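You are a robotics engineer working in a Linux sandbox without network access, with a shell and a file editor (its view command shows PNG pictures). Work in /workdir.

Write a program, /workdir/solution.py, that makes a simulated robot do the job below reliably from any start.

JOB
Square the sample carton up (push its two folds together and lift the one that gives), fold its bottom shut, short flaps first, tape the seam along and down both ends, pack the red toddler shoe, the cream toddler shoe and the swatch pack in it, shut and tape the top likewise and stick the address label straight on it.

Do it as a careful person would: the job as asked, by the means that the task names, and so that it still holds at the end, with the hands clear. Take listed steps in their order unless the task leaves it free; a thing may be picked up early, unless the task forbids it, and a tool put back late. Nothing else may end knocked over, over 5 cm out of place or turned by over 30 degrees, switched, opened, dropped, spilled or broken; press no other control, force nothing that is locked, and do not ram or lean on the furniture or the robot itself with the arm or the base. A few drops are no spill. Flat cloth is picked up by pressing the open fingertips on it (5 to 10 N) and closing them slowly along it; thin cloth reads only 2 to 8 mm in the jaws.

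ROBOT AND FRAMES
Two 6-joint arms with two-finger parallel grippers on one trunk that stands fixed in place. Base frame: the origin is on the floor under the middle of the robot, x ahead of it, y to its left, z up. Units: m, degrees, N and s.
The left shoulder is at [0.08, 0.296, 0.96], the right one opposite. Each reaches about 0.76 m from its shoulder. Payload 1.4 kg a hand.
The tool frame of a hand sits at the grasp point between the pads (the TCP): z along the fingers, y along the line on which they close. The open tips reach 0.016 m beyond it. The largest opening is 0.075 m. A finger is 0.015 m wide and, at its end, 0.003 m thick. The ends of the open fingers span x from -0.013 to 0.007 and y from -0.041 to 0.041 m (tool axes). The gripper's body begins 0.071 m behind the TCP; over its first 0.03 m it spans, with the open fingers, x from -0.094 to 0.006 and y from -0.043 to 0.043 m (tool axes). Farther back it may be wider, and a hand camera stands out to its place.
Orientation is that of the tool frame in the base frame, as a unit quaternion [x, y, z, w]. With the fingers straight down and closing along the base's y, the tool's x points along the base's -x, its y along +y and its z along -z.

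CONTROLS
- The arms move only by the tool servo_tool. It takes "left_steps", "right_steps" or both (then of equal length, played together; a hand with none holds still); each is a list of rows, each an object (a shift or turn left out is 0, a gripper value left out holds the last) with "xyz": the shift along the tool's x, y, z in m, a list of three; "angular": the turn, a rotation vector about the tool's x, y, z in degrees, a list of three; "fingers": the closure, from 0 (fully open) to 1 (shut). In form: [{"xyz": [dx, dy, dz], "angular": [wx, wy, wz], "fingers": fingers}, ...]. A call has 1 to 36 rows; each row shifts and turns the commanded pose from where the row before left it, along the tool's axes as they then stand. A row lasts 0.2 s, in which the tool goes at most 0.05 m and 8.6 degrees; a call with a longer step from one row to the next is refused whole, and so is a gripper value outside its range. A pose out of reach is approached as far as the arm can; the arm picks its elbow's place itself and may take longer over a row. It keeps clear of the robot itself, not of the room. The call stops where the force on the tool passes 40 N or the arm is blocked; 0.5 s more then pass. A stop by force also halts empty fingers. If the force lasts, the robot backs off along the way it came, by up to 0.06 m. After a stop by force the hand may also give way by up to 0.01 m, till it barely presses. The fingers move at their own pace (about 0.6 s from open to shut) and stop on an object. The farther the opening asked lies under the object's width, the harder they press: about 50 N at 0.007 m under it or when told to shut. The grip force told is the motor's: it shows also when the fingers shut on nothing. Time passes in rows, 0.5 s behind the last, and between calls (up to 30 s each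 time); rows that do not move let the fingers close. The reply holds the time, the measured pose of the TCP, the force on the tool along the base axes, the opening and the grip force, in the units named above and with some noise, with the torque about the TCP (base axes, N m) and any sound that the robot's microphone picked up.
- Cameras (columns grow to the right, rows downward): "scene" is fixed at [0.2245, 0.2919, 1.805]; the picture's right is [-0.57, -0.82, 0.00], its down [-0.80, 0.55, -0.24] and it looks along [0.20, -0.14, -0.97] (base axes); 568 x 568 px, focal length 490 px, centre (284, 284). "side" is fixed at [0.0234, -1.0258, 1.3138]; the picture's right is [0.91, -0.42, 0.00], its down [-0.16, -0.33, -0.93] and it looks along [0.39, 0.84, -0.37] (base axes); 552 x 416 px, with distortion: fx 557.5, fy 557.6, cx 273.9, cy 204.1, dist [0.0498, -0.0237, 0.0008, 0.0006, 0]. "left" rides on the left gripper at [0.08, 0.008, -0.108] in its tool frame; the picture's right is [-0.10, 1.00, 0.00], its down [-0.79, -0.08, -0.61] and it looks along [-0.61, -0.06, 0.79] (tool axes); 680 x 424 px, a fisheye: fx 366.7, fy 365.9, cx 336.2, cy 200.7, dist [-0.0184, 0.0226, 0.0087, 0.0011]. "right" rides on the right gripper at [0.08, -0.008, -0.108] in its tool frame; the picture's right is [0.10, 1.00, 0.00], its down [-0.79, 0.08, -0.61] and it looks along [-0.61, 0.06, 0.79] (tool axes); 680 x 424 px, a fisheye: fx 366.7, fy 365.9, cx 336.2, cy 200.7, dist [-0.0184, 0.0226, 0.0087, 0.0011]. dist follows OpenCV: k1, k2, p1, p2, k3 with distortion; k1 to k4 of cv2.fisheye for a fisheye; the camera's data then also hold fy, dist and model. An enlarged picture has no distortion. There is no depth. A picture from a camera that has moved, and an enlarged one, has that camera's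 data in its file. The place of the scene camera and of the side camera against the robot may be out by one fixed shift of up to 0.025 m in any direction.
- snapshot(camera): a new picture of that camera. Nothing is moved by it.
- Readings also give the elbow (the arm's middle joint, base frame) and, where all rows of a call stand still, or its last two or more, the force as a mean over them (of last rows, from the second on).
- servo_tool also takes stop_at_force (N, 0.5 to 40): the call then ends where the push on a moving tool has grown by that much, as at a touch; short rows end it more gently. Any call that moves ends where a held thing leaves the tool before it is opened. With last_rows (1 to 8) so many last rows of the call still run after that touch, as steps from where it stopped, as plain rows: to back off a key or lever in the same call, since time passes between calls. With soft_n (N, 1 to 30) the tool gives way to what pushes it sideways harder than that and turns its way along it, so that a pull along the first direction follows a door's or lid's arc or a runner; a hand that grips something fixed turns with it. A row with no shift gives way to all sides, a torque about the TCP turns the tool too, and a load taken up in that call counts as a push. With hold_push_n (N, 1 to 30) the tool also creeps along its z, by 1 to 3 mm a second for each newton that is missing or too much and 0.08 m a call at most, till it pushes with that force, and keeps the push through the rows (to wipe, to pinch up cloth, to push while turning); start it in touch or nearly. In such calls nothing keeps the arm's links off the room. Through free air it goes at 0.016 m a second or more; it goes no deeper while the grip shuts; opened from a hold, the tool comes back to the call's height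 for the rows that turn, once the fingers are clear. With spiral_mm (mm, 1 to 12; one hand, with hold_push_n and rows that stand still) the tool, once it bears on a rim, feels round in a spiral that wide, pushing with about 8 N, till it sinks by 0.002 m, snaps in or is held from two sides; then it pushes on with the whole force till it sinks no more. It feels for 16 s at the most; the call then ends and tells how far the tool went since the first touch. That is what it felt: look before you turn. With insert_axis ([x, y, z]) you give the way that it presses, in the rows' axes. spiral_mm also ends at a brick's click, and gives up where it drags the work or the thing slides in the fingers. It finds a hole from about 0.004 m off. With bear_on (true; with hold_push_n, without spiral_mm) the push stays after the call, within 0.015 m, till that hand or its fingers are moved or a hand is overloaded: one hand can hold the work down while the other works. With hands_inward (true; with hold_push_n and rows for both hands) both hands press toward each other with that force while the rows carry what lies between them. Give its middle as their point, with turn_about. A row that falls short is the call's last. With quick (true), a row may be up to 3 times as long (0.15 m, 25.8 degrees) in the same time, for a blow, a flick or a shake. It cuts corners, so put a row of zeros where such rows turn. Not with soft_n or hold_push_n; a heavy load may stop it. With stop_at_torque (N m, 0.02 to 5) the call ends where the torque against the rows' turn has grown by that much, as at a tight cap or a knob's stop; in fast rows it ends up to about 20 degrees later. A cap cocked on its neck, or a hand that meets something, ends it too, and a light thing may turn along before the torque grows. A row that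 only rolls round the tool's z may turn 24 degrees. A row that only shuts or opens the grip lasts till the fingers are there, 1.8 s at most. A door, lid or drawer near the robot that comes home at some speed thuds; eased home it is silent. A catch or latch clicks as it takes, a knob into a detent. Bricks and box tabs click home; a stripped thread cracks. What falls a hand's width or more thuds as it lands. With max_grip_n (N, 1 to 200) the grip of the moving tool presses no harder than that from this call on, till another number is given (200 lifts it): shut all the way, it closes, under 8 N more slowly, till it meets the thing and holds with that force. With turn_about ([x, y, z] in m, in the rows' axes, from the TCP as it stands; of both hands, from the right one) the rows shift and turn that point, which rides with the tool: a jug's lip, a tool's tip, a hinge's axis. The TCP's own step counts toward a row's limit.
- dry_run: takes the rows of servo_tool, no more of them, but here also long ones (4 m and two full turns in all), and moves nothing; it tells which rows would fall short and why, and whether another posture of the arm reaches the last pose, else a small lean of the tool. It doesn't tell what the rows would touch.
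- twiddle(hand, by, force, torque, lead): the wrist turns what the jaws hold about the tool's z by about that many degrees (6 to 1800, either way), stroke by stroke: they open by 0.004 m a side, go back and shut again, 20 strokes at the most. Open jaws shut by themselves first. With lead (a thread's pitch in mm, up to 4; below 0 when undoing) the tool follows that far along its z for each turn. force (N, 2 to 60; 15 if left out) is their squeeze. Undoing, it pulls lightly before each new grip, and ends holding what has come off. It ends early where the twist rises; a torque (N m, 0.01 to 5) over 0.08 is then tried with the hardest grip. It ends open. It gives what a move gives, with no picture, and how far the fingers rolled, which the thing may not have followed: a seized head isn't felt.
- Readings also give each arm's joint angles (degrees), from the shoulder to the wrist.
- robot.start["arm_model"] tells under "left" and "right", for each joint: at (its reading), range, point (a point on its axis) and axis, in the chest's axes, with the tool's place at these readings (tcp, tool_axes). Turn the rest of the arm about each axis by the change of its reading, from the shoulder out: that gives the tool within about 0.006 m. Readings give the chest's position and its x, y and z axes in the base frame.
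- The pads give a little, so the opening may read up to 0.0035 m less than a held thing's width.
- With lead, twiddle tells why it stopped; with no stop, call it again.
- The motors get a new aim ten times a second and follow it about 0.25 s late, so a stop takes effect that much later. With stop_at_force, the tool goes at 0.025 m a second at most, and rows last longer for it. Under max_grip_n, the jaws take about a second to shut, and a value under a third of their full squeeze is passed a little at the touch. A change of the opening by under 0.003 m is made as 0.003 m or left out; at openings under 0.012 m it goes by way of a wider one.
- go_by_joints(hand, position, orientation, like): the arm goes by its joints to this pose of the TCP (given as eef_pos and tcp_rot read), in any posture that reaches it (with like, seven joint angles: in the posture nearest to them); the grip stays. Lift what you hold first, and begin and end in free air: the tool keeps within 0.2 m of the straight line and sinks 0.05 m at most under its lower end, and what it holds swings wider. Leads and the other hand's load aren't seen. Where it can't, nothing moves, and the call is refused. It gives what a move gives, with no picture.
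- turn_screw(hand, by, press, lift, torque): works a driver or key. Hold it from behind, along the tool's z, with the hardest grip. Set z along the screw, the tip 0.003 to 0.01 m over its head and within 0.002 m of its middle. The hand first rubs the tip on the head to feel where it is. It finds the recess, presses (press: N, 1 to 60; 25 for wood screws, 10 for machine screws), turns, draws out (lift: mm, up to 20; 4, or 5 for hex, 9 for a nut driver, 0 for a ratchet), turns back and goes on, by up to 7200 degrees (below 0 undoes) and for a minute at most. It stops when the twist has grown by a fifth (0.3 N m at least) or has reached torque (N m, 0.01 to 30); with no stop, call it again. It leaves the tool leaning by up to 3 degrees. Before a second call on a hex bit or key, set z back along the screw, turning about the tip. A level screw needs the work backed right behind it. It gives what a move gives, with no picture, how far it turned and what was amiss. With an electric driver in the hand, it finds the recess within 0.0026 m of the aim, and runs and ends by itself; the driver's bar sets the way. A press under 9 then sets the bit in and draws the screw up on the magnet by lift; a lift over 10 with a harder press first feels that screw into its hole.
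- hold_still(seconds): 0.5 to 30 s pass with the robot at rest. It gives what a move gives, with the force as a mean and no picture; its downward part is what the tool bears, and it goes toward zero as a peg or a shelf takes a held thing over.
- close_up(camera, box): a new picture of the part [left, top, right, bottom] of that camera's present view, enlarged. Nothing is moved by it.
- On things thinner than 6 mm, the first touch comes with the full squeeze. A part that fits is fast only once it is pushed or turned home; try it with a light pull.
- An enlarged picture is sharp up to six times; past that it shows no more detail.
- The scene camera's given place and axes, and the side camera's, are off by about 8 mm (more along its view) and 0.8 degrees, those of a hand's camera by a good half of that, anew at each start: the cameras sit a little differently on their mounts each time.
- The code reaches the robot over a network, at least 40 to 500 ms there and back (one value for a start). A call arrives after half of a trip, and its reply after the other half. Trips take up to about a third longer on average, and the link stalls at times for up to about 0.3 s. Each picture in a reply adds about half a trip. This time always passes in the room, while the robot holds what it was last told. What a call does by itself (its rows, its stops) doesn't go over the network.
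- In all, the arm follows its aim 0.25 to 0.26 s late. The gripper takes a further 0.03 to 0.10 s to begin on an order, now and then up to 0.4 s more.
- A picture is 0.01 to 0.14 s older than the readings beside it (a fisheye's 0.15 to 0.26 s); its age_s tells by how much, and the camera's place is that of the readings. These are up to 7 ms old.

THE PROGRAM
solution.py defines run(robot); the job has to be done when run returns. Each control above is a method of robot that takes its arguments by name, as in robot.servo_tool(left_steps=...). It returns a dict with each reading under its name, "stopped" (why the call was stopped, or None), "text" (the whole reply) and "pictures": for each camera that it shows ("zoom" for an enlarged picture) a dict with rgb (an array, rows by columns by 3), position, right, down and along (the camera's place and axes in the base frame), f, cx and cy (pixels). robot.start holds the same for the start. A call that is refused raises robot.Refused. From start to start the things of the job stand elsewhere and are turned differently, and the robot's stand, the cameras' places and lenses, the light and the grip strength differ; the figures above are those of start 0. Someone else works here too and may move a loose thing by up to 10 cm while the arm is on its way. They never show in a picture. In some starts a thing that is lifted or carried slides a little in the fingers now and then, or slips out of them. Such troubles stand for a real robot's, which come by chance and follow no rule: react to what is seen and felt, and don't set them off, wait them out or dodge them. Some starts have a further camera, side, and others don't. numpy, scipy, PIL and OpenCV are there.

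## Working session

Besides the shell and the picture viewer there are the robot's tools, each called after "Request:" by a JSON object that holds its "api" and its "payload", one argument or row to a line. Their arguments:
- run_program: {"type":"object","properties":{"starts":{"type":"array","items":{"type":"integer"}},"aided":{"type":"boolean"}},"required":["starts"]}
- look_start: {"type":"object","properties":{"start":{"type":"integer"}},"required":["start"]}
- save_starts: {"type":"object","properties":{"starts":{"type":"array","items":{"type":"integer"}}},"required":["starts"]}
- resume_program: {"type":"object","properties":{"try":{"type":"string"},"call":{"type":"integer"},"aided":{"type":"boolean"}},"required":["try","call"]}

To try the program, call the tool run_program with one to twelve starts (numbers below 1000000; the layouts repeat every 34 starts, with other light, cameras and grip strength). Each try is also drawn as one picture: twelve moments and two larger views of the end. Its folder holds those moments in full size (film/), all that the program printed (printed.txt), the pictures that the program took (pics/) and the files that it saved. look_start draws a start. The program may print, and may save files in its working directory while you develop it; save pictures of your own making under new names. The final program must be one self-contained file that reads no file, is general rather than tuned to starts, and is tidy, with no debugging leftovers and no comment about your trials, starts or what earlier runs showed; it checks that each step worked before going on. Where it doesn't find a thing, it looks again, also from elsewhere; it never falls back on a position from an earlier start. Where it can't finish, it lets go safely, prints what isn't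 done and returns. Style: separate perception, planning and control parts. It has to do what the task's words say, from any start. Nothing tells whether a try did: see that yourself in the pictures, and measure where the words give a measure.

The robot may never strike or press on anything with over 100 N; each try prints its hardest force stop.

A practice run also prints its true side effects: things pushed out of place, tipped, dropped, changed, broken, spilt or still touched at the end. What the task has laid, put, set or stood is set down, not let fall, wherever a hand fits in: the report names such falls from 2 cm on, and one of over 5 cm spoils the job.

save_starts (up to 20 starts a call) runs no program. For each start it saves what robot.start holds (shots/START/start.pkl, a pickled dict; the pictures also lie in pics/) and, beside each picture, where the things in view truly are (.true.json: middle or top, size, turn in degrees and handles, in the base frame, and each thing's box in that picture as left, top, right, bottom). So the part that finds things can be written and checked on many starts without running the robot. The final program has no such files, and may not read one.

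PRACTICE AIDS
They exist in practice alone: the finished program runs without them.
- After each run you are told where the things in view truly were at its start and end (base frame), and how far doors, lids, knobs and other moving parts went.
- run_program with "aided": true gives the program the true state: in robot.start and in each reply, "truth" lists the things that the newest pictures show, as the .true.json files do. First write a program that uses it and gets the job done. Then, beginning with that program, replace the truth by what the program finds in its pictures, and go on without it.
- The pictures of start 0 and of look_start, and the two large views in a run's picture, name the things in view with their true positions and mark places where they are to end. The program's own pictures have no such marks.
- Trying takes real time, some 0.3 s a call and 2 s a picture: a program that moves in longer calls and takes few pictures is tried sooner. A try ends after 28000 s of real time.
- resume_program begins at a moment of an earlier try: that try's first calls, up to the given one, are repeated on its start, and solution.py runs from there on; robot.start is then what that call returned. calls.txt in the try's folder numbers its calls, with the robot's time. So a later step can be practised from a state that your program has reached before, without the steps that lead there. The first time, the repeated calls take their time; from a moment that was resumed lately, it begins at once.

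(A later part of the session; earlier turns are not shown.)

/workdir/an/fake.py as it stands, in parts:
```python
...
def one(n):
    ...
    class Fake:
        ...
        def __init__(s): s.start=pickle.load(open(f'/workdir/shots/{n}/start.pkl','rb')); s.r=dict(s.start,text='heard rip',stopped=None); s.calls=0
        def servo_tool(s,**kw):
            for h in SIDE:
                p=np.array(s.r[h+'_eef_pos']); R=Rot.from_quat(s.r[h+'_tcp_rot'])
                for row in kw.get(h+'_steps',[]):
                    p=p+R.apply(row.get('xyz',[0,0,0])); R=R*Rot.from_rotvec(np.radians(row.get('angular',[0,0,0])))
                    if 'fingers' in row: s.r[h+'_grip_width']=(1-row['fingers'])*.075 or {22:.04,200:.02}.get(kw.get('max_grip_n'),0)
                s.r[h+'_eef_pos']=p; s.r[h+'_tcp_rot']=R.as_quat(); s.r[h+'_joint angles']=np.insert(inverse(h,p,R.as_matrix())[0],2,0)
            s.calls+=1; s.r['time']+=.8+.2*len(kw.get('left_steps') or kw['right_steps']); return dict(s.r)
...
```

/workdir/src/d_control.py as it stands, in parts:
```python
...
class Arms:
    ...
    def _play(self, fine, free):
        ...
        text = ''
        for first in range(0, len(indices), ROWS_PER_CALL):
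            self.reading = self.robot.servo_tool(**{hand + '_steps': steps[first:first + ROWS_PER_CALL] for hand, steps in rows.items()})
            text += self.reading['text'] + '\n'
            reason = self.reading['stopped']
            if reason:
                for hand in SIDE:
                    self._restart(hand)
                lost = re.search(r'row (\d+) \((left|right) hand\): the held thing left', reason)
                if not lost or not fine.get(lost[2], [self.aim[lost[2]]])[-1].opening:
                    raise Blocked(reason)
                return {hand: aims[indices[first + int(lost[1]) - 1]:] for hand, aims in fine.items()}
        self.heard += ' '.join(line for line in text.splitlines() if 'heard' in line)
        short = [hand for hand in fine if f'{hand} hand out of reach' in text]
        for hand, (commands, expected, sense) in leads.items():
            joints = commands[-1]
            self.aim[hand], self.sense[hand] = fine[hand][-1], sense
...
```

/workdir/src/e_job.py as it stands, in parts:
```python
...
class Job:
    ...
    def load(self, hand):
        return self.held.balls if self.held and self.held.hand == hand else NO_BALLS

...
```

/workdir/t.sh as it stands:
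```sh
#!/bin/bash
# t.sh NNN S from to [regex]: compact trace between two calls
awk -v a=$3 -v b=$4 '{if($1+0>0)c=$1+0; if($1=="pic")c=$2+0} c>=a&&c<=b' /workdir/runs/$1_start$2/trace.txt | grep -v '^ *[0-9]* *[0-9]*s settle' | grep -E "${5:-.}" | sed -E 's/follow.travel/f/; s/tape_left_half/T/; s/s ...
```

```bash
cd /workdir && sed -n 371,710p src/c_planning.py
```

```text
            axes = hand_axes(frame, hand, first - (90 - short) * share + ease, of_hand(hand, left_lean, right_lean))
            return Aim(at_height(pin, TABLE + low * c + high * s + lift) - inward * (LENGTH / 2 + 0.005 + gap), axes, push=inward * force)

        phases = {'come': both(aim, (0, 0.08, 0.045, 0, -15), (0, 0, 0.02, 0)),
                  'squeeze': both(aim, (0, 0, 0, 0), (0, 0, 0, 11)),
                  'work': both(aim, *[(angle, 0.025, 0, 11) for angle in np.linspace(0, 90 - short, 7)],
                               *[(90 - short * part, -0.004, 0, 11) for part in (1, 0.5, 0)]),
                  'ease': both(aim, (90, 0, 0, 0), (90, 0, 0.025, 0)),
                  'go': both(aim, (90, 0.04, 0.05, 0, 15))}
        return Stroke(phases, gaps=bench.room_for(after), result=after)

    return tune(build, carton, bench, movable, first=(45, 67, 85), short=(0, 2, 22, 1.5), left_lean=(15, 42, 52), right_lean=(15, 42, 52),
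                goal_x=(-0.08, 0, 0.08, 2), goal_y=(-0.08, 0, 0.08, 2), goal_turn=(-30, 0, 30, 2))


def plan_shift(carton, bench, goal):
    """Both hands squeeze two opposite walls and take the carton toward the goal, as far round as they can."""
    def build(carton, quarters, most, share, **angles):
        half = (WIDTH if quarters % 2 else LENGTH) / 2 + 0.006
        height = carton.middle[2] if carton.lying else carton.rim - 0.028
        lift = 0.012 if carton.lower == OPEN else 0.003

        def state(part):
            return carton.moved(*(goal.centre - carton.centre)[:2] * part, most * part * share)

        def aim(hand, part, up, gap, force):
            frame = Placed(state(part).centre, state(part).heading + 90 * quarters)
            lean = angles[hand + '_lean'] * (1 - part) + angles[hand + '_last_lean'] * part
            return Aim(frame.spot(-SIDE[hand] * (half + gap), 0, height + up), hand_axes(frame, hand, angles[hand + '_pitch'], lean),
                       push=frame.along * SIDE[hand] * force)

        phases = {'come': both(aim, (0, 0.04, 0.035, 0), (0, 0, 0.02, 0)),
                  'squeeze': both(aim, (0, 0, 0, 0), (0, 0, 0, 7)),
                  'work': both(aim, *[(part, lift, 0, 7) for part in np.linspace(0, 1, 9)], (1, -0.002, 0, 7)),
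                  'ease': both(aim, (1, 0, 0, 0), (1, 0, 0.02, 0)),
                  'go': both(aim, (1, 0.04, 0.035, 0))}
        return Stroke(phases, result=state(1))

    least = 12 if carton.upper == SHUT else 24
    angles = {f'{hand}_{name}': span for hand in SIDE for name, span in (
        ('pitch', (-35, 10, 55, 0.5)), ('lean', (least, 30, 55, 0.5)), ('last_lean', (least, 30, 55, 0.5)))}
    whole, strokes = goal.heading - carton.heading, []
    for quarters in range(0, 4, 2 if carton.lying else 1):
        line = wrap(carton.heading + 90 * quarters + 75) - 75
        if abs(line + 75) < (90 if carton.lying else 62):
            most = np.clip(line + whole, min(line, -135), max(line, -20)) - line
            stroke = tune(partial(build, quarters=quarters, most=most), carton, bench, share=(0, 1, 1, 3), **angles)
            strokes.append(replace(stroke, cost=stroke.cost + abs(goal.heading - stroke.result.heading) / 15))
    return cheapest(strokes)


# --- Flaps ---

OUTER_CORNER = np.array([0.005, 0, 0.016])
LONG_FLAP_FORCES = ((0, 0), (3, 3), (8, 5.5), (15, 8), (30, 8.5), (45, 8), (60, 7), (75, 6.5), (90, 7))


def on_flap(carton, outward, angle, radius, gap):
    """A point over an upper flap, given the way that its wall faces, and the direction that folds the flap."""
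    short = abs(outward @ carton.along) > 0.5
    c, s = cos_sin(angle)
    crease = at_height(carton.centre + outward * (LENGTH if short else WIDTH) / 2, carton.rim - BOARD * short)
    folding = -UP * s - outward * c
    return crease + (UP * c - outward * s) * radius - folding * gap, folding


def plan_bend(carton, bench):
    """The outer fingers' pads, which do not skid, bend the short flaps in between the long ones; that squares and stiffens the tube."""
    def build(carton, left_pitch, right_pitch, across):
        def aim(hand, angle, force, gap=BOARD, up=0.0):
            point, folding = on_flap(carton, -SIDE[hand] * carton.along, angle, 0.058, gap)
            axes = hand_axes(carton, hand, of_hand(hand, left_pitch, right_pitch), 6 + angle / 4)
            return Aim(point + carton.across * (across + SIDE[hand] * 0.0012 * carton.shear) + UP * up, axes, 0.04, folding * force,
                       np.array([-0.003, SIDE[hand] * 0.02, 0.016]))

        phases = {'come': both(aim, (0, 0, 0.022, 0.06), (0, 0, 0.018)),
                  'work': both(aim, *[(angle, min(angle / 8, 4)) for angle in range(0, 91, 15)]),
                  'ease': both(aim, (75, 1), (55, 0)),
                  'go': both(aim, (50, 0, BOARD, 0.065))}
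        return Stroke(phases, replace(carton, upper=(170, 0, 0)).boxes(), 0, 0.004, result=replace(carton, upper=(48, 0, 0), shear=0.0))

    return tune(build, carton, bench, left_pitch=(0, 8, 30), right_pitch=(0, 8, 30), across=(-0.035, -0.015, 0.01))


def plan_short_flaps(carton, bench, bend, movable=False):
    """Each hand folds the short flap at its end by `bend` degrees; its two fingertips keep the tube square meanwhile."""
    def build(carton, left_pitch, right_pitch, lean, across, radius):
        def aim(hand, angle, force, gap=0.004, out=0):
            point, folding = on_flap(carton, -SIDE[hand] * carton.along, angle, radius + out, gap)
            leaning = np.interp(angle, (0, 90, 135, 160), (42, lean, 15, 8))
            axes = hand_axes(carton, hand, of_hand(hand, left_pitch, right_pitch), leaning, 90)
            return Aim(point + carton.across * across, axes, 0.055, folding * force, OUTER_CORNER)

        rest = 0.6 * bend
        phases = {'come': both(aim, (0, 0, 0.055, 0.005), (0, 0, 0.025)),
                  'work': both(aim, *[(angle, min(angle / 15, 3 + angle / 100)) for angle in np.linspace(0, bend, 9)]),
                  'ease': both(aim, (0.85 * bend, 3), (0.7 * bend, 1), (0.55 * bend, 0)),
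                  'go': both(aim, (0.55 * bend, 0, 0.04, -0.015), (25, 0, 0.05, 0.025))}
        return Stroke(phases, replace(carton, upper=(170, 0, 0)).boxes(), result=replace(carton, upper=(rest, 0, 0)))

    return tune(build, carton, bench, movable, left_pitch=(0, 2, 30), right_pitch=(0, 2, 30), lean=(22, 26, 36),
                across=(-0.02, 0, 0.025), radius=(0.045, 0.055, 0.06))


def long_flap_aim(carton, hand, pitch, lean, along, angle, force, gap=0.006, radius=0.065):
    """The left hand works the near long flap and the right hand the far one."""
    point, folding = on_flap(carton, -SIDE[hand] * carton.across, angle, radius, gap)
    axes = hand_axes(carton, hand, pitch - angle / 12, lean, 90)
    return Aim(point - SIDE[hand] * carton.along * along, axes, push=folding * force)


def plan_long_flaps(carton, bench, movable=False):
    """Both long flaps are folded at once over short flaps that stay down by themselves."""
    def build(carton, left_pitch, right_pitch, left_lean, right_lean, along):
        def aim(hand, *key):
            return long_flap_aim(carton, hand, of_hand(hand, left_pitch, right_pitch), of_hand(hand, left_lean, right_lean), along, *key)

        phases = {'come': both(aim, (0, 0, 0.03, 0.1), (0, 0, 0.025, 0.062)),
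                  'work': both(aim, *LONG_FLAP_FORCES),
                  'ease': both(aim, (75, 2), (50, 0), (30, 0)),
                  'go': both(aim, (20, 0, 0.01, 0.085))}
        return Stroke(phases, result=replace(carton, upper=(90, 50, 50)))

    return tune(build, carton, bench, movable, left_pitch=(10, 30, 40), right_pitch=(0, 12, 28, 2), left_lean=(30, 42, 50),
                right_lean=(25, 42, 50), along=(0, 0, 0.012, 2))


def astride_aim(carton, hand, lean, along, angle, press=0.0, hold=0.0, gap=0.0, back=0.0):
    """The lower fingertip stays on one spot of the short flap and the upper pad on the far flap's edge, for neither slides."""
    depth = 0.0565
    tip = carton.spot(0, WIDTH / 2 - 0.0355, carton.rim - 0.003)
    edge, folding = on_flap(carton, carton.across, angle, FLAP, 0)
    span = math.sqrt(np.sum((edge - tip) ** 2) - depth ** 2)
    pitch = heading_of(((edge - tip)[2], (tip - edge) @ carton.across)) + heading_of((depth, span))
    axes, down = hand_axes(carton, hand, pitch, lean, 90), turn(carton.along, pitch) @ -UP
    opening = min(span - 0.002 + gap, FULL_OPENING)
    upper = LEFTWARD * np.sign(axes[2, 1]) * opening / 2
    push = -UP * np.interp(angle, (30, 60), (6, 4.5)) - carton.across * np.interp(angle, (0, 10, 18, 32), (0, 1.6, 1.6, 0.3))
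    return Aim(edge - folding * gap - SIDE[hand] * carton.along * along - axes[:, 2] * back, axes, opening, push * press,
               OUTER_CORNER + upper - axes.T @ down * depth, -hold, OUTER_CORNER - upper)


def plan_straddle(carton, bench, movable=False):
    """For short flaps that spring up: the lower fingertips hold them down while the closing jaws fold the far flap over them.
    Then the right hand moves on top of that flap and keeps it down, and the left one folds the near flap."""
    def build(carton, last, lean, along, left_pitch, right_pitch, left_lean, right_lean):
        def astride(hand, *key):
            return astride_aim(carton, hand, lean, along, *key)

        def away(hand):
            out = astride(hand, last, 0, 0, 0.008, 0.075)
            return [astride(hand, last, 0, 0, 0.008, 0.004), out, out.shifted(UP * 0.05)]

        def aim(hand, *key):
            return long_flap_aim(carton, hand, *of_hand(hand, (left_pitch, left_lean, -0.005), (right_pitch, right_lean, 0.035)), *key)

        def bear(angle, force, against=ZERO):
            return replace(aim('right', angle, 0), push=-UP * force - 0.6 * at_height(against, 0))

        near = [aim('left', *key) for key in LONG_FLAP_FORCES]
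        phases = {'come': both(astride, (0, 0, 0, 0.025, 0.095), (0, 0, 0, 0.018, 0.055)),
                  'hold': both(astride, (0, 0, 0, 0.008, 0.025), (0, 0, 4, 0.003)),
                  'work': both(astride, *[(angle, min(angle / 10, 1), 4) for angle in np.linspace(0, last, 12)]),
                  'leave': {'left': [astride('left', last, 1.9, 4)], 'right': away('right')},
                  'take over': {'right': [aim('right', last, 0, 0.04), bear(last, 0), bear(last + 3, 9.5)]},
                  'yield': {'left': away('left')},
                  'press': {'right': [bear(75, 11), bear(90, 18)]},
                  'come round': {'left': [aim('left', 0, 0, 0.03, 0.1), aim('left', 0, 0, 0.025, 0.062)]},
                  'fold': {'left': near, 'right': [bear(90, 18, aim.push) for aim in near]},
                  'ease': both(aim, (90, 6), (75, 2), (50, 0), (30, 0)),
                  'go': both(aim, (20, 0, 0.01, 0.085))}
        rest = Stroke(phases, result=replace(carton, upper=(88, 48, 48)))
        aims = [(hand, path[-1]) for hand, path in phases['work'].items()]
        bodies = [arm_balls(hand, inverse(hand, aim.tcp, aim.axes)[0], aim.opening)[len(FINGER_BALLS):] for hand, aim in aims]
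        return replace(rest, gaps=gap_to_boxes(np.array(bodies), carton.boxes()) + 0.008)

    return tune(build, carton, bench, movable, last=(54, 58, 59, 2), lean=(36, 44, 54), along=(0.072, 0.08, 0.088),
                left_pitch=(10, 30, 40), right_pitch=(0, 16, 30), left_lean=(30, 42, 50), right_lean=(25, 42, 50))


# --- Taping ---

@dataclass(frozen=True)
class Hold:
    """Where the middle and the axes of a held thing lie in the tool's frame."""
    middle: np.ndarray
    axes: np.ndarray

    @staticmethod
    def at(point, tilt):
        """The hold of a tool that grips this point of the thing from above, its fingers tilted toward the thing's x."""
        tool = turn(LEFTWARD, -tilt) @ np.diag([-1.0, 1, -1])
        return Hold(-tool.T @ point, tool.T)

    def balls(self, balls):
        balls = np.array(balls, float)
        return np.column_stack([self.middle + balls[:, :3] @ self.axes.T, balls[:, 3]])

    def aim(self, point, axes, of=ZERO, **more):
        """The aim that brings the thing's point `of` there and gives the thing these axes."""
        return Aim(point, axes @ self.axes.T, at=self.middle + self.axes @ of, **more)


GUN_GRIP = np.array([-0.056, Gun.HANDLE[1], -0.002])
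GUN_BALLS = [(*Gun.ROLL, 0.06), (*Gun.ROLLER + (0, 0, 0.016), 0.014), (*Gun.ROLLER - (0, 0, 0.016), 0.014),
             (0.105, -0.025, 0, 0.032), (-0.14, Gun.HANDLE[1], 0, 0.02), (-0.1, Gun.HANDLE[1], 0, 0.02)]


def gun_aim(hold, point, axes, of=ZERO, borne=1.0, **more):
    return hold.aim(point, axes, of, weight=Gun.WEIGHT * borne, weight_at=hold.middle + hold.axes @ Gun.WEIGHT_AT, **more)


def gun_phases(gun, hold):
    def aim(up, borne=0.0, opening=0.055):
        return gun_aim(hold, gun.middle + UP * up, gun.axes, borne=borne, opening=opening)

    return {'reach': {'left': [aim(0.12), aim(0.05)]}, 'grasp': {'left': [aim(0)]}, 'lift': {'left': [aim(0.014, 1, 0), aim(0.12, 1, 0)]}}


def tape_phases(carton, hold, top_angle, leg_angle, lean, along):
    """The right hand holds the flaps down; the roller runs from past the seam's middle to the left end and down the wall."""
    out = -carton.along

    def holder(up, opening, force, against=0):
        return Aim(carton.spot(along, 0, carton.top + up), hand_axes(carton, 'right', 0, lean, 90), opening, out * against - UP * force)

    def roller(run, up, angle, push=ZERO):
        c, s = cos_sin(angle)
        head, side = -UP * c - out * s, UP * s - out * c
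        return gun_aim(hold, carton.spot(-run, 0, carton.top + up), np.column_stack([head, side, np.cross(head, side)]), Gun.ROLLER, push=push)

    radius = Gun.ROLLER_RADIUS
    wall = LENGTH / 2 + BOARD + radius
    return {'come': {'right': [holder(0.09, FULL_OPENING, 0), holder(0.055, FULL_OPENING, 0)]},
            'hold': {'right': [holder(0.03, FULL_OPENING, 0), holder(0.015, 0.064, 7), holder(0.002, 0.056, 15)]},
            'over': {'left': [roller(0.03, 0.07, top_angle + 4), roller(-0.02, 0.035, top_angle)]},
            'press': {'left': [roller(-0.02, radius, top_angle), roller(-0.02, radius, top_angle, -UP * 8)]},
            'seam': {'left': [roller(0.045, radius, top_angle, -UP * 8)]},
            'end': {'left': [roller(0.112, radius, top_angle, -UP * 8)]},
            'round': {'left': [roller(0.112, radius + 0.002, top_angle), roller(wall + 0.012, radius + 0.002, leg_angle),
                               roller(wall + 0.012, -0.012, leg_angle), roller(wall, -0.012, leg_angle)]},
            'lean': {'left': [roller(wall, -0.012, leg_angle, -out * 8)], 'right': [holder(0.002, 0.056, 17, 5)]},
            'leg': {'left': [roller(wall, -depth, leg_angle, -out * 8) for depth in (0.026, 0.04, 0.054, 0.068)]},
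            'ease': {'left': [roller(wall, -0.068, leg_angle)], 'right': [holder(0.002, 0.056, 15)]},
            'cut': {'left': [roller(wall + 0.02, -0.06, leg_angle), roller(0.26, -0.04, leg_angle + 6)]},
            'go': {'left': [roller(0.25, 0.03, leg_angle + 8)]},
            'release': {'right': [holder(0.002, 0.056, 0), holder(0.05, 0.056, 0)]}}


def plan_tape(carton, bench, movable=False):
    """Its result is the hold of the gun and the maker of the taping phases for any carton and hold."""
    def build(carton, tilt, **values):
        hold, maker = Hold.at(GUN_GRIP, tilt), partial(tape_phases, **values)
        phases = {**maker(carton, hold), **gun_phases(bench.things['gun'], hold)}
        return Stroke(phases, replace(carton, upper=SHUT).boxes(), load=hold.balls(GUN_BALLS), result=(hold, maker))

    return tune(build, carton, bench, movable, ['gun'], tilt=(18, 21, 38, 2), top_angle=(42, 62, 76), leg_angle=(45, 62, 76),
                lean=(20, 38, 48), along=(0.07, 0.085, 0.1))


# --- Packing ---

def plan_pack(carton, bench, name, spot, movable=False):
    """Takes a thing by its sides and sets it down lengthwise in the carton, at spot = (along, across)."""
    def build(carton, flip, tilt, lean, grip, level, dip, inset):
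        thing = bench.things[name].moved(0, 0, flip)
        length, _, height = thing.SIZE
        hold = Hold.at(np.array([grip * cos_sin(flip)[0], 0, max(0.004, 0.021 - height / 2)]), tilt)
        middle = at_height(thing.centre, TABLE + height / 2 + 0.03 * abs(cos_sin(lean)[1]))
        taken = hold.aim(middle, thing.axes @ turn(AHEAD, lean), opening=FULL_OPENING)
        upward = unit(UP - taken.axes[:, 2])

        def inside(up, opening=0.0):
            along = np.interp(up, (0.008, 0.03, 0.06, 0.125, 0.155), spot[0] - np.array([0, 0.004, inset, inset, 0.035]))
            across = spot[1] * np.interp(up, (0.06, 0.12), (1, 0.3))
            axes = carton.axes @ turn(LEFTWARD, np.interp(up, (0.125, 0.2), (dip, -level)))
            return hold.aim(carton.spot(along, across, TABLE + 2 * BOARD + height / 2 + up), axes, opening=opening)

        clear = 0.205 + length / 2 * cos_sin(level)[1]
        phases = {'reach': [taken.shifted(upward * 0.1), taken.shifted(upward * 0.06)],
                  'grasp': [taken.shifted(upward * 0.025), taken],
                  'lift': [taken.shifted(UP * 0.02, opening=0), taken.shifted(upward * 0.1, opening=0)],
                  'over': [inside(clear)],
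                  'lower': [inside(up) for up in (0.155, 0.125, 0.095, 0.06, 0.03, 0.008)],
                  'set': [inside(0)],
                  'go': [inside(up, thing.GRIPPED + 0.014) for up in (0.005, 0.03, 0.06, 0.125, 0.155, 0.2)]}
        load = hold.balls([(x, 0, 0, height / 2 + 0.008) for x in np.linspace(-1, 1, 4) * (length / 2 - 0.015)])
        return Stroke({phase: {'left': path} for phase, path in phases.items()}, carton.boxes(), load=load, result=hold, snug=0.006)

    return cheapest(tune(partial(build, flip=flip), carton, bench, movable, [name], tilt=(3, 14, 45), lean=(-35, 0, 35, 4),
                         grip=bench.things[name].GRIPS, level=(0, 0, 25), dip=(0, 0, 20, 2), inset=(0.004, 0.022, 0.024)) for flip in (0, 180))


# --- The label ---

PINCH = np.array([-0.003, 0, 0.012])


def plan_label(carton, bench, movable=False):
    """The right hand pinches the label's free end and lays it along the near flap; the left one pins and presses it."""
    label = bench.things['label']

    def build(carton, flip, skew, dip, last_dip, along, pitch, lean):
        laid = Label(carton.spot(along, -0.04, carton.top + 0.002), carton.heading)
        shown = Label(carton.spot(along, -0.01, carton.top + 0.1), carton.heading, dip + Label.DROOP)

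        def pinch(label, dip, back, up, opening=0.0, force=0):
            c, s = cos_sin(dip)
            way = yaw(skew) @ -label.along
            point = label.spot(0.045, 0.026 * cos_sin(skew)[1], label.centre[2] + up) - way * back
            return Aim(point, tool_axes(way * c - UP * s, y=UP * flip), opening, -UP * force, PINCH)

        def press(along, up, force=0, opening=0.0):
            axes = hand_axes(carton, 'left', 0 if opening else pitch, lean, 90)
            return Aim(laid.spot(along, 0, laid.centre[2] + up), axes, opening, -UP * force, OUTER_CORNER)

        phases = {'reach': {'right': [pinch(label, dip, 0.028, 0.05, 0.03), pinch(label, dip, 0.03, 0, 0.03)]},
                  'grasp': {'right': [pinch(label, dip, 0, 0, 0.03)]},
                  'lift': {'right': [pinch(label, dip, 0, up).shifted(label.along * out)
                                     for up, out in ((0.015, 0.01), (0.04, 0.025), (0.11, 0.02))]},
                  'over': {'right': [pinch(shown, dip, 0, 0)]},
                  'lay': {'right': [pinch(laid, dip, 0, 0.08), pinch(laid, dip, 0, 0.045),
                                    pinch(laid, last_dip, 0, 0.025), pinch(laid, last_dip, 0, 0.008)]},
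                  'touch': {'right': [pinch(laid, last_dip, 0, 0.003, force=2)]},
                  'near': {'left': [press(-0.01, 0.06), press(-0.005, 0.025)]},
                  'pin': {'left': [press(-0.005, 0), press(-0.005, 0, 6)]},
                  'go': {'right': [pinch(laid, last_dip, back, up, 0.011) for back, up in ((0, 0.008), (0.035, 0.008), (0.09, 0.05))]},
                  'dab': {'left': [press(-0.005, 0), press(-0.005, 0.015)]
                          + [press(along, up, force, 0.04) for along in (-0.022, -0.045, 0, 0.022, 0.045)
                             for up, force in ((0.015, 0), (0, 0), (0, 8), (0, 8), (0, 0), (0.015, 0))]}}
        work = replace(carton, upper=SHUT).boxes() + label.boxes()[1:]
        hanging = replace(shown, centre=shown.centre + (shown.along - shown.sheet()[0].axes[:, 0]) * 0.045)
        return Stroke(phases, work, 6, result=(hanging, laid))

    return cheapest(tune(partial(build, flip=flip), carton, bench, movable, ['label'], skew=skews, dip=(8, 15, 42, 2), last_dip=(20, 30, 42),
                         along=(-0.01, 0, 0.045), pitch=(0, 10, 30), lean=(15, 35, 45))
                    for flip, skews in ((1, (-90, 0, 40)), (1, (-100, -70, -30)), (-1, (-40, 60, 100))))
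```

```bash
cd /workdir && cat u.sh py.sh mk.sh; cat dev/h.py; cat an/pl.py; ls runs | tail -15
```

```text
#!/bin/bash
/workdir/t.sh "$@" | sed -E 's/ w(89|9[012])//; s/ t-?(89|90) / /; s/ b:(89|90|-),(89|90|-),(89|90|-),(89|90|-)//; s/\.ROUND\././' | awk '{k=""; if(match($0,/ c\[[^]]*\] h-?[0-9]*/)){k=substr($0,RSTART,RLENGTH); if(k==p) $0=substr($0,1,RSTART-1) substr($0,RSTART+RLENGTH); p=k} if(match($0,/ t:[-0-9,]*/)){k=substr($0,RSTART,RLENGTH); if(k==q) $0=substr($0,1,RSTART-1) substr($0,RSTART+RLENGTH); q=k} print}' | cut -c1-125
#!/bin/bash
cd /workdir/an; cat > /workdir/an/_tmp$$.py; python3 _tmp$$.py "$@"; rm -f _tmp$$.py
#!/bin/bash
cd /workdir; (cat src/[a-e]_*.py; echo "RES='$RES'.split(); STOP=${STOP:-99}; HELP=${HELP:-1}; SHOTS=${SHOTS:-1}; RETRY=${RETRY:-0}"; cat dev/h.py $EXTRA) > solution.py && python3 -m py_compile solution.py

# ---------------- dev harness ----------------
import sys as _sys, pickle as _pk, time as _time, traceback as _tb, os as _os
np.set_printoptions(precision=3, suppress=True, linewidth=200)
_logf = None
_print = print
def _p(*a):
    _print(*a, file=_logf, flush=True)
def _print2(*a):
    _p('!!', *a); _print(*a)
class _Rec:
    def __init__(s, robot, calls):
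        s._r = robot; s.Refused = robot.Refused; s._f = open('log.pkl', 'wb'); s.calls = calls; s.start = robot.start; s.T = {}; s.fresh = set(); s.npic = 0; s.time = 0
        s._note(robot.start); _pk.dump(('start', {'call': calls}, s._code(robot.start)), s._f)
    def _note(s, r):
        s.time = r.get('time', s.time); s.fresh = set()
        for t in r.get('truth') or []:
            n = t['name']
            if n == 'toddler shoe': n = 'red shoe' if t['size'][2] < 0.0445 else 'cream shoe'
            n = n.replace('sample carton ', ''); s.T[n] = t; s.fresh.add(n)
    @staticmethod
    def _code(r): return {**r, 'pictures': {k: {**p, 'rgb': cv2.imencode('.png', np.asarray(p['rgb'], np.uint8))[1]} for k, p in r.get('pictures', {}).items()}}
    def __getattr__(s, name):
        def call(**kw):
            r = getattr(s._r, name)(**kw); s.calls += 1; s._note(r); _pk.dump((name, kw, s._code(r)), s._f); s._f.flush()
            if r.get('pictures'): _p('   pic', s.calls, name, kw['camera'])
            return r
        return call
def _true_carton(T, fresh):
    th = [abs(o - T[k]['now']) for k, o in (('right wall', 0), ('left wall', 0), ('back wall', 180)) if k in fresh]
    def fit(t):
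        c, s = cos_sin(t); u = np.array([c, 0, s]); n = np.array([-s, 0, c]); A = []; B = []
        mid = {'front': np.zeros(3), 'left': np.array([-.12, 0, .0018]) + .085 * u + .0018 * n, 'right': np.array([.12, 0, .0018]) + .085 * u - .0018 * n, 'back': .17 * u + [0, 0, .0036]}
        for k, m in mid.items():
            if k + ' wall' in fresh: A.append(m); B.append(T[k + ' wall']['centre'])
            for e, sg in (('bottom', -1), ('top', 1)):
                if f'{k} {e} flap' in fresh: A.append(m + LEFTWARD * sg * (.0505 if k in ('front', 'back') else .0468)); B.append(T[f'{k} {e} flap']['pivot'])
        if len(A) < 3 or np.linalg.svd(np.array(A) - np.mean(A, 0))[1][1] < .02: return None
        A = np.array(A); B = np.array(B); R, e = Rotation.align_vectors(B - B.mean(0), A - A.mean(0)); R = R.as_matrix()
        return e, B.mean(0) + R @ (.085 * u + [0, 0, .0018] - A.mean(0)), R, t
    return fit(th[0] if th else 90)
def _mm(v): return '[' + ' '.join('%d' % round(x * 1000) for x in v) + ']'
def _state(r):
    c = _true_carton(r.T, r.fresh); g = lambda k: '%d' % r.T[k]['now'] if k in r.fresh else '-'
    return ('c%s h%d t%d w%d ' % (_mm(c[1]), heading_of(c[2][:, 0]), math.degrees(math.asin(np.clip(c[2][2, 1], -1, 1))), c[3]) if c else '') + ' '.join(e[0] + ':' + ','.join(g(f'{k} {e} flap') for k in ('left', 'right', 'front', 'back')) for e in ('bottom', 'top'))
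_TRUE = {'gun': ('red tape gun', Gun, 0, 360), 'label': ('address label', Label, -90, 360), 'red shoe': ('red shoe', Shoe, 0, 180), 'cream shoe': ('cream shoe', Shoe, 0, 180), 'swatch pack': ('swatch pack', Swatch, 0, 180)}
def _held(r, job):
    k = job.held and _TRUE[job.held.name][0]
    if k not in r.fresh: return ''
    tcp, R = job.arms.pose(job.held.hand); t = r.T[k]
    return 'H%s' % _mm((t['centre'] - tcp) @ R) + (' y%d t%d' % (t['yaw'], t['tilt']) if job.held.name != 'gun' else '')
def _hook(r, job):
    G = globals(); move = Arms.move
    def move2(self, paths, *a, **k):
        f = _sys._getframe(1); tag = []
        while f and len(tag) < 3:
            if isinstance(f.f_locals.get('self'), Job) or f.f_code.co_name == 'settle': tag.append(f.f_code.co_name)
            ph = f.f_locals.get('phases') or getattr(f.f_locals.get('stroke'), 'phases', None)
            if isinstance(ph, dict):
                tag += [n.upper() for n, p in ph.items() if p is paths or n == f.f_locals.get('name')]; break
            f = f.f_back
        try: move(self, paths, *a, **k)
        finally:
            _p('%3d %4ds %-24s' % (r.calls, r.time, '.'.join(tag)), ' '.join('%s%s%s' % (h[0], _mm(self.lag(h)), 'f%d' % np.linalg.norm(self.aim[h].push) if self.aim[h].push.any() else '') for h in paths), _state(r), _held(r, job), ' '.join(w for w in self.heard.replace(',', ' ').split() if w.isalpha()))
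    Arms.move = move2
    grip = Arms.grip
    def grip2(self, hand, opening, *a):
        if SHOTS and not opening: r.snapshot(camera=hand)
        if SHOTS and opening and job.held: r.snapshot(camera=hand)
        grip(self, hand, opening, *a); tcp, R = self.pose(hand)
        n = min((n for n in r.T if n in [v[0] for v in _TRUE.values()]), key=lambda n: np.linalg.norm(tcp - r.T[n]['centre']), default=None)
        _p('%3d grip %s %.3f -> %.4f' % (r.calls, hand, opening, self.opening(hand)), n and (n, n in r.fresh, 'in tool', _mm((r.T[n]['centre'] - tcp) @ R), 'at', _mm(r.T[n]['centre']), r.T[n]['yaw'], r.T[n]['tilt']))
    Arms.grip = grip2
    def diff(tag, f, t, per):
        bad = f is None or t is not None and (np.linalg.norm((f.centre - t.centre)[:2]) > .014 or abs(wrap(f.heading - t.heading, per)) > 8)
        _p('   SEE', tag, 'NONE' if f is None else '%s %.1f' % (_mm(f.centre[:2]), f.heading), 'err %s %.1f' % (_mm((f.centre - t.centre)[:2]), wrap(f.heading - t.heading, per)) if f and t else '', 'shear %.0f' % f.shear if getattr(f, 'shear', 0) else '', 'BAD' * bool(bad and f))
        return bad
    li = Look.__init__; seef = open('see.pkl', 'wb')
    def li2(self, view, white, balls=()): li(self, view, white, balls); self.args = white, balls, r.calls
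    Look.__init__ = li2
    def rec(name, look, args, f, t):
        d = lambda o: o and (type(o).__name__, vars(o))
        _pk.dump((name, look.view.origin, look.view.axes, *look.args, [d(a) for a in args], d(f), d(t)), seef); seef.flush()
    def finder(name, fn):
        def find(look):
            f = fn(look); k, C, o, per = _TRUE[name]; t = C(np.array(r.T[k]['centre']), r.T[k]['yaw'] + o) if k in r.T else None
            rec(name, look, (), f, t)
            if t and not f and not (look.view.shows(look.view.project(t.centre)) and look.at(look.hidden, [t.centre])[0] < .5): return f
            return t if diff(name, f, t, per) and HELP and t else f
        return find
    for n in FINDERS: FINDERS[n] = finder(n, FINDERS[n])
    fc = G['find_carton']
    def fc2(look, e, *a):
        t0 = _time.process_time(); f = fc(look, e, *a); c = _true_carton(r.T, r.fresh)
        a = (e, *a); e = f or e; t = c and replace(e, centre=c[1], heading=e.heading + wrap(heading_of(c[2][:, 0]) - e.heading, 180))
        rec('carton', look, a, f, t); free = look.hidden[look.view.silhouette(e.boxes())].mean() < .05
        return t if diff('carton %.1fs' % (_time.process_time() - t0), f, t, 180) and HELP and t and (f or free) else f
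    G['find_carton'] = fc2
    fl = G['find_label_over_carton']; ib = G['is_background']
    def fl2(look, e):
        f = fl(look, e); k = r.T['address label']; t = Label(np.array(k['centre']), k['yaw'] - 90); rec('label over', look, (e,), f, t)
        diff('label over %s z%d t%d' % (_mm((t.centre - job.carton.centre) @ job.carton.axes)[:-4], (t.centre - e.centre)[2] * 1000, k['tilt'] - e.slope), f, t, 180); return f
    G['find_label_over_carton'] = fl2
    def ib2(views):
        a, b = (cv2.getRectSubPix(v.rgb, (15, 9), v.project(p).tolist()).mean((0, 1)) + 4 for v, p in views); _p('   BG', views[0][0].project(views[0][1]).round(), (b / a).round(2)); return ib(views)
    G['is_background'] = ib2
    take = Job.take
    def take2(self, name, phases, balls):
        take(self, name, phases, balls)
        if SHOTS: r.snapshot(camera=self.held.hand)
    Job.take = take2
    ready = Job.ready
    def ready2(self, plan):
        s = ready(self, plan); _p('   PLAN strain %.2f' % s.strain); return s
    Job.ready = ready2
    fr = G['find_route']
    def fr2(*a):
        t0 = _time.process_time(); w = fr(*a)
        if w[1] > .002: _p('   ROUTE', a[0], 'fails by %.3f %.1fs' % (w[1], _time.process_time() - t0))
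        return w
    G['find_route'] = fr2
    solve = Calibration.solve
    def solve2(self):
        a = solve(self); c = _true_carton(r.T, r.fresh); _p('   CAL %.2f' % a, _mm(self.scene_error[0]), {h: (o.round(1), _mm(s)) for h, (o, s) in self.arm_error.items()}, c and _mm((self.flat.centre - c[1])[:2])); return a
    Calibration.solve = solve2
_CLASSES = {c.__name__: c for c in (Arms, Eyes, Bench, Aim, View, Carton, FlatCarton, Gun, Shoe, Swatch, Label, Hold, Placed, Box, Job, Look, Held)}
def _blank_job():
    G = globals(); A, E = Arms, Eyes; G['Arms'] = G['Eyes'] = lambda r: None
    j = Job(None); G['Arms'], G['Eyes'] = A, E; return j
def run(robot):
    global _logf
    _logf = open('trace.txt', 'w'); r = _Rec(robot, int(RES[1]) if RES else 0); first = 0
    class P(_pk.Pickler):
        def persistent_id(s, o): return 'robot' if o is r else o.__name__ if isinstance(o, type) and _CLASSES.get(o.__name__) is o else None
    class U(_pk.Unpickler):
        def persistent_load(s, i): return r if i == 'robot' else _CLASSES[i]
    if RES: first, job, r.T = U(open(f'/workdir/runs/{RES[0]}/ck{RES[1]}.pkl', 'rb')).load()
    else: job = Job(r)
    for k in ('carton', 'station'):
        c = getattr(job, k)
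        if isinstance(c, Carton) and len(c.upper) == 2: setattr(job, k, replace(c, upper=c.upper + c.upper[1:], lower=c.lower + c.lower[1:]))
    for k, v in vars(Job(r) if not RES else _blank_job()).items(): vars(job).setdefault(k, v)
    globals()['TRIES'] = TRIES if RETRY else 1; globals()['print'] = _print2; _hook(r, job); t0 = _time.time()
    for i, (name, step) in list(enumerate(job.steps()))[first:STOP]:
        job.arms.reading = {k: v for k, v in job.arms.reading.items() if k != 'pictures'}; job.eyes.scene.rgb = job.eyes.scene.rgb[..., :0]
        P(open(f'ck{r.calls}.pkl', 'wb')).dump((i, job, r.T)); _p(f'=== {i} {name} (call {r.calls}, real {_time.time() - t0:.0f}s)')
        try: step()
        except Exception as e:
            _p(_tb.format_exc()[-900:] if not isinstance(e, Trouble) else 'TROUBLE %s' % e); print('FAILED', i, name, repr(e)[:200]); r.snapshot(camera='scene'); return
    print('done', r.time)
import os; os.environ['OMP_NUM_THREADS']=os.environ['OPENBLAS_NUM_THREADS']='1'
from log import *
import json,time
M=src('a','b','c'); globals().update({k:v for k,v in M.__dict__.items() if k[0]!='_'})
LAY=json.load(open('/workdir/an/layouts.json'))
def layout(s):
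    d=LAY[str(s)]; P=lambda C,k,o=0:C(np.array(d[k][0]),d[k][1]+o)
    return P(FlatCarton,'flat'),Bench(tuple(d['edge']),{'gun':P(Gun,'red tape gun'),'label':P(Label,'address label',-90),'red shoe':P(Shoe,'red shoe'),'cream shoe':P(Shoe,'cream shoe'),'swatch pack':P(Swatch,'swatch pack')})
_tune=M.tune
def tune2(build,place,bench,movable=False,but=(),**r):
    last={}
    def b2(p,**v): last.update(v); return build(p,**v)
    s=_tune(b2,place,bench,movable,but,**r); s.values={k:round(float(v),3 if abs(v)<1.01 else 0) for k,v in last.items()}; s.values.update(getattr(build,'keywords',{})); s.bench=bench; s.but=but; return s
M.tune=tune2
_rep=M.replace
def rep2(o,**k):
    n=_rep(o,**k)
    if hasattr(o,'values'): n.values,n.bench,n.but=o.values,o.bench,o.but
    return n
M.replace=rep2
def explain(s,lim=.6):
    names=[n for n,p in s.phases.items() for i in range(max(len(x) for x in p.values()))]; out=[]; arms=[]
    def add(tag,v):
        if v.max()>lim: out.append('%s@%s %.1f'%(tag,names[v.argmax()],v.max()))
    for h,t in s.tracks().items():
        q,sl=inverse(h,np.array([a.tcp for a in t]),np.array([a.axes for a in t])); b=arm_balls(h,q,[a.opening for a in t]); i=sl.argmin()
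        m=np.minimum(q[i]-JOINT_LOW,JOINT_HIGH-q[i]); add(h[0]+':'+('q%d=%d'%(m.argmin()+1,q[i][m.argmin()]) if m.min()<=sl[i]+1e-6 else 'reach'),1-sl/JOINT_MARGIN)
        for n,th in s.bench.things.items():
            if n not in s.but: add(h[0]+':'+n,1-gap_to_boxes(b,th.boxes())/CLEARANCE)
        add(h[0]+':back',1-gap_to_boxes(b,s.bench.boxes()[:1])/CLEARANCE); add(h[0]+':work',1-(gap_to_boxes(b[:,s.bare:],s.work)+s.snug)/CLEARANCE); add(h[0]+':rt',1-gap_to_robot_and_table(b)/CLEARANCE)
        arms.append(arm_balls(h,q,[a.opening for a in t],s.load if h=='left' else NO_BALLS))
    if len(arms)==2: add('arms',1-(gap_between(*arms)-.004)/CLEARANCE)
    out+=['gap%d %.1f'%(i,1-g/CLEARANCE) for i,g in enumerate(s.gaps) if 1-g/CLEARANCE>lim]
    return ' '.join(out)
def pl(p): return '(%.2f %.2f %d)'%(*p.centre[:2],p.heading)
def show(s,v=False): return '%.1f %s %s'%(s.strain,explain(s),s.values if v else '')
def pmap(f,L):
    import multiprocessing as mp
    with mp.Pool(2) as p:
        for r in p.imap(f,L): print(r,flush=True)
046_start39
047_start41
048_start41
049_start41
050_start41
051_start68
051_start69
051_start70
051_start71
051_start72
051_start73
051_start74
051_start76
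051_start83
051_start93
```

```bash
cd /workdir && ./py.sh <<'E'
import pickle,re,glob,collections
seen=collections.Counter()
for f in sorted(glob.glob('../runs/051_start*/log.pkl')):
    L=pickle.load(open(f,'rb'))
    n=0
    for i,e in enumerate(L):
        r=e[-1] if isinstance(e,(tuple,list)) else e
        if isinstance(r,dict) and 'text' in r and ('out of reach' in r['text'] or r.get('stopped')):
            t=r['text'].split('\ntime')[0]
            k=re.sub(r'[-\d.]+','#',t)[:150]
            if not seen[k]: print(f[8:19],i,repr(t[:420]),'| stopped:',r['stopped'] and r['stopped'][:60])
            seen[k]+=1
E
```

```text
(no output)
```

```bash
cd /workdir && cat an/log.py; ./py.sh <<'E'
from log import *
import re,glob,collections
seen=collections.Counter()
for s in (68,69,70,71,72,73,74,76,83,93):
    L=load('051_start%d'%s)
    for i,e in enumerate(L):
        r=e[-1]
        if 'text' in r and ('out of reach' in r['text'] or r.get('stopped')):
            t=r['text'].split('\ntime')[0]
            k=re.sub(r'[-\d.]+','#',t)[:150]
            if not seen[k]: print(s,i,repr(t[:420]),'| stopped:',r['stopped'] and r['stopped'][:60])
            seen[k]+=1
E
```

```text
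import pickle,cv2,numpy as np,sys
np.set_printoptions(precision=4,suppress=True,linewidth=170)
def load(run):
    L=[]
    with open(f'/workdir/runs/{run}/log.pkl','rb') as f:
        while True:
            try: L.append(pickle.load(f))
            except Exception: break
    return L
def pic(e):
    p=dict(list(e[2]['pictures'].values())[0]); p['rgb']=cv2.imdecode(p['rgb'],1); return p
def names(tr):
    T={}
    for t in tr or []:
        n=t['name']
        if n=='toddler shoe': n='red shoe' if t['size'][2]<0.0445 else 'cream shoe'
        T[n.replace('sample carton ','')]=t
    return T
def sheet(ims,cols,size,out='/workdir/pics/a.png'):
    ims=[cv2.resize(np.ascontiguousarray(i),size,interpolation=cv2.INTER_AREA) for i in ims]; ims+=[ims[0]*0]*(-len(ims)%cols)
    cv2.imwrite(out,np.vstack([np.hstack(ims[i:i+cols]) for i in range(0,len(ims),cols)])[...,::-1])
def src(*parts):
    import glob,types
    m=types.ModuleType('sol'); sys.modules['sol']=m
    for p in parts:
        f=glob.glob(f'/workdir/src/{p}_*.py')[0]; exec(compile(open(f).read(),f,'exec'),m.__dict__)
    return m
69 66 "time: 181.8\nleft_eef_pos: [0.4545, -0.0757, 0.9848]\nleft_tcp_rot: [0.624, 0.716, -0.227, 0.218]\nleft_contact_force: [-2.1, 2.1, -0.4]\nleft_wrist_torque: [-0.06, -0.05, -0.05]\nleft_grip_width: 0.0401\nleft_gripper_force: 0.1\nleft_joint angles: [38.3, 58.9, 0.0, 17.8, 77.2, 63.2, -37.6]\nleft_elbow: [0.253, 0.148, 1.096]\nleft hand out of reach, approached as far as the arm can: row 4 (row 4: the arm can't take that pose " | stopped: None
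```

```bash
cd /workdir && ./py.sh <<'E'
from log import *
import re,glob,collections
seen=collections.Counter()
for s in (68,69,70,71,72,73,74,76,83,93):
    L=load('051_start%d'%s)
    for i,e in enumerate(L):
        r=e[-1]
        if 'text' in r:
            for t in r['text'].splitlines():
                if re.match(r'(time|left_|right_|chest)',t): continue
                k=re.sub(r'(left|right)','H',re.sub(r'[-\d., ]+',' ',t))[:170]
                if not seen[k] and e[0]=='servo_tool': print(s,i,len(list(e[1].values())[0]),t[:380],'| S:',r['stopped'] and r['stopped'][:30])
                seen[k]+=1
E
```

```text
68 1 32 left joints allow a turn about the tool's z of: [80.0, -170.0] | S: None
68 52 36 the left forearm leant on something, up to 4 N | S: None
68 111 10 heard: rip | S: None
68 112 13 heard: rip, rip | S: None
68 129 12 heard: snap | S: None
68 449 5 heard: snap, rip | S: None
69 66 11 left hand out of reach, approached as far as the arm can: row 4 (row 4: the arm can't take that pose from this posture; short by 0.011 m and 2.0 degrees) | S: None
69 70 8 stops so far: 1, the hardest at 109 N | S: stopped in row 3 (right hand):
69 70 8 stopped in row 3 (right hand): the force on the tool passed its limit at 109 N (the readings are from after the stop); the commanded pose is now the measured one | S: stopped in row 3 (right hand):
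69 75 8 right hand out of reach, approached as far as the arm can: row 6 (row 6: the arm would meet the robot's body; short by 0.009 m and 0.0 degrees) | S: None
70 537 32 stops so far: 1 | S: stopped in row 22 (left hand):
70 537 32 stopped in row 22 (left hand): the arm was blocked (arm near the other arm); the commanded pose is now the measured one | S: stopped in row 22 (left hand):
70 728 4 heard: rip, snap | S: None
70 730 32 heard: thud | S: stopped in row 32 (left hand):
70 730 32 stopped in row 32 (left hand): the held thing left the tool; the commanded pose is now the measured one | S: stopped in row 32 (left hand):
73 451 5 heard: rip, snap, rip | S: None
76 18 12 right hand out of reach, approached as far as the arm can: row 5 (row 5: the arm would meet the other arm; short by 0.003 m and 4.0 degrees) | S: None
```

```bash
cd /workdir && ./py.sh <<'E'
from log import *
import re,glob,collections
for s in (68,69,70,71,72,73,74,76,83,93):
    L=load('051_start%d'%s); t0=0; n=0
    for i,e in enumerate(L):
        r=e[-1]
        if 'text' in r:
            for t in r['text'].splitlines():
                if 'out of reach' in t or 'leant' in t:
                    n+=1
                    if n<7: print(s,i,len(list(e[1].values())[0]),'%.1f'%(r['time']-t0),t.replace('hand out of reach, approached as far as the arm can','')[:200])
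        t0=r.get('time',t0)
E
./u.sh 051 69 25 75
```

```text
68 52 36 10.5 the left forearm leant on something, up to 4 N
68 361 1 1.0 the left forearm leant on something, up to 7 N
68 362 19 4.5 the left forearm leant on something, up to 6 N
69 66 11 2.9 left : row 4 (row 4: the arm can't take that pose from this posture; short by 0.011 m and 2.0 degrees)
69 75 8 2.1 right : row 6 (row 6: the arm would meet the robot's body; short by 0.009 m and 0.0 degrees)
69 80 8 2.1 right : row 6 (row 6: the arm would meet the robot's body; short by 0.016 m and 0.0 degrees)
69 85 8 2.2 right : row 6 (row 6: the arm would meet the robot's body; short by 0.008 m and 0.0 degrees)
69 90 8 2.2 right : row 6 (row 6: the arm would meet the robot's body; short by 0.009 m and 0.0 degrees)
69 95 8 2.1 right : row 6 (row 6: the arm would meet the robot's body; short by 0.016 m and 0.0 degrees)
71 353 9 2.4 the left forearm leant on something, up to 5 N
71 354 3 1.2 the left forearm leant on something, up to 6 N
71 355 3 1.1 the left forearm leant on something, up to 7 N
71 356 1 3.4 the left forearm leant on something, up to 11 N
 pic 25  right
26 f.aside l[0 3 1] r[1 -4 1] 
 pic 27 
 SEE carton 0.1s [434 -198] -112.3 
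 CAL 0.96 [5 0 -12] {'left': (array([-0. , -0.2, 0.1, -2.2, -0.2, 1.8]), '[-3 2 1]'), 'right': (array([-0.4, -0.3, 0.4, -1.6,
 pic 28  scene
 pic 29 
 pic 30 
 SEE gun [441 106] 3.7 err [9 -4] -0.3 
 SEE label [273 -505] -173.5 err [6 -2] -0.5 
 SEE red shoe [376 255] 355.3 err [10 -7] -2.7 
 SEE cream shoe [356 357] 166.6 err [11 -8] 7.6 
 SEE swatch pack [554 298] 24.8 err [8 -8] -0.2 
=== 1 square the carton up (call 30, real 68s)
 PLAN strain 0.07
32 f.come l[5 1 -7] r[2 -1 2] c[435 -195 747] h-111 t0 w2 
33 come.square l[0 3 -3] r[4 -1 3] t0 w2 
36 square l[1 -3 -3]f2 r[3 -2 -2]f2 t0 w2 
37 square l[5 2 -3]f6 r[5 1 -2]f6 c[432 -202 747] h-111 t0 w2 
38 square l[4 0 -1]f10 r[-12 2 -6]f10 c[440 -203 759] h-109 t0 w2 
39 square l[5 2 -2]f16 r[-11 0 -5]f16 c[439 -203 759] h-109 t0 w2 
40 square l[4 2 -2]f12 r[-12 0 -6]f12 c[445 -192 790] h-109 t0 w32 
41 square l[1 -3 0] r[3 3 1] c[435 -200 767] h-110 t0 w16 
42 square l[2 0 0] r[-2 1 0] t0 w16 
43 square.ERECT l[-5 -8 4]f1 r[-2 7 -10]f1 c[425 -228 834] h-108 t0 
44 square.BEAR r[-2 6 -10]f3 c[425 -228 835] h-109 t0 
45 square.YIELD l[-1 -3 11] c[424 -227 829] h-108 t0 w88 
46 square.OVERBEND r[15 32 -23]f1 c[446 -162 804] h-108 t0 w135 
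48 square.OVERBEND r[-3 -3 2]f1 c[442 -175 826] h-109 t0 w102 
49 square.OVERBEND.GO r[-1 1 -1] c[437 -186 828] h-109 t0 w94 
 pic 50 
 SEE carton 0.5s [444 -189] -110.0 err [7 -3] -0.3 shear 4 
=== 2 stand it bottom up (call 50, real 157s)
52 f.come l[-4 0 -9] c[430 -180 832] h-109 t4 w96 b:0,0,4,4 
53 come.stand_up l[0 5 -14] c[432 -192 829] h-109 t0 w88 b:0,0,1,6 
56 stand_up.GRASP l[3 3 -1] c[438 -232 827] h-121 t3 w71 b:0,-1,3,11 
59 stand_up.HOOK l[1 -3 31] c[452 -238 824] h-125 t0 w70 b:0,-1,1,4 
 60 grip left 0.000 -> 0.0000 ('red tape gun', False, 'in tool', '[191 -165 -154]', 'at', '[432 110 769]', 4.0, 0)
61 stand_up.SWING l[-4 -8 47] t0 w71 
 62 grip left 0.030 -> 0.0300 ('red tape gun', False, 'in tool', '[276 19 9]', 'at', '[432 110 769]', 4.0, 0)
63 stand_up.SET l[-3 -7 39] t0 w71 
64 stand_up.GO l[-6 -2 35] t0 w71 
 pic 65 
 SEE carton 0.6s [466 -236] -125.8 err [14 2] -0.5 shear -9 BAD
!! Trying again: the carton did not stand up.
66 draw_back.let_go l[1 0 16] r[-8 10 62] t0 w71 
67 f.aside l[4 3 -12] r[-15 15 63] c[446 -247 819] h-125 t0 w63 
 pic 68 
 SEE carton 0.2s [452 -249] -125.4 err [6 -3] -0.3 shear -26 
69 f.come l[-1 -4 2] r[-15 19 49] c[446 -247 820] h-125 t0 w63 
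70 come.square l[0 0 0] r[0 0 0] t0 w63 
!! Trying again: stopped in row 3 (right hand): the force on the tool passed its limit at 109 N (the readings are from after 
71 draw_back.let_go.stand_up l[-3 2 -7] r[4 -3 -1] c[446 -247 819] h-125 t0 w63 
72 f.aside l[0 1 2] r[3 -1 -1] t0 w63 
 pic 73 
 SEE carton 0.5s [452 -249] -125.4 err [6 -3] -0.3 shear -26 
74 f.come l[-3 -2 -7] r[-3 -2 -2] c[446 -247 820] h-125 t0 w63 
75 come.square l[0 -1 -18] r[0 0 0] t0 w63 
!! Trying again: the aim is out of reach.Traceback (most recent call last):
  File "/workdir/an/_tmp8415.py", line 11, in <module>
    if n<7: print(s,i,len(list(e[1].values())[0]),'%.1f'%(r['time']-t0),t.replace('hand out of reach, approached as far as the arm can','')[:200])
                      ~~~^^^^^^^^^^^^^^^^^^^^^^^^
TypeError: object of type 'float' has no len()
```

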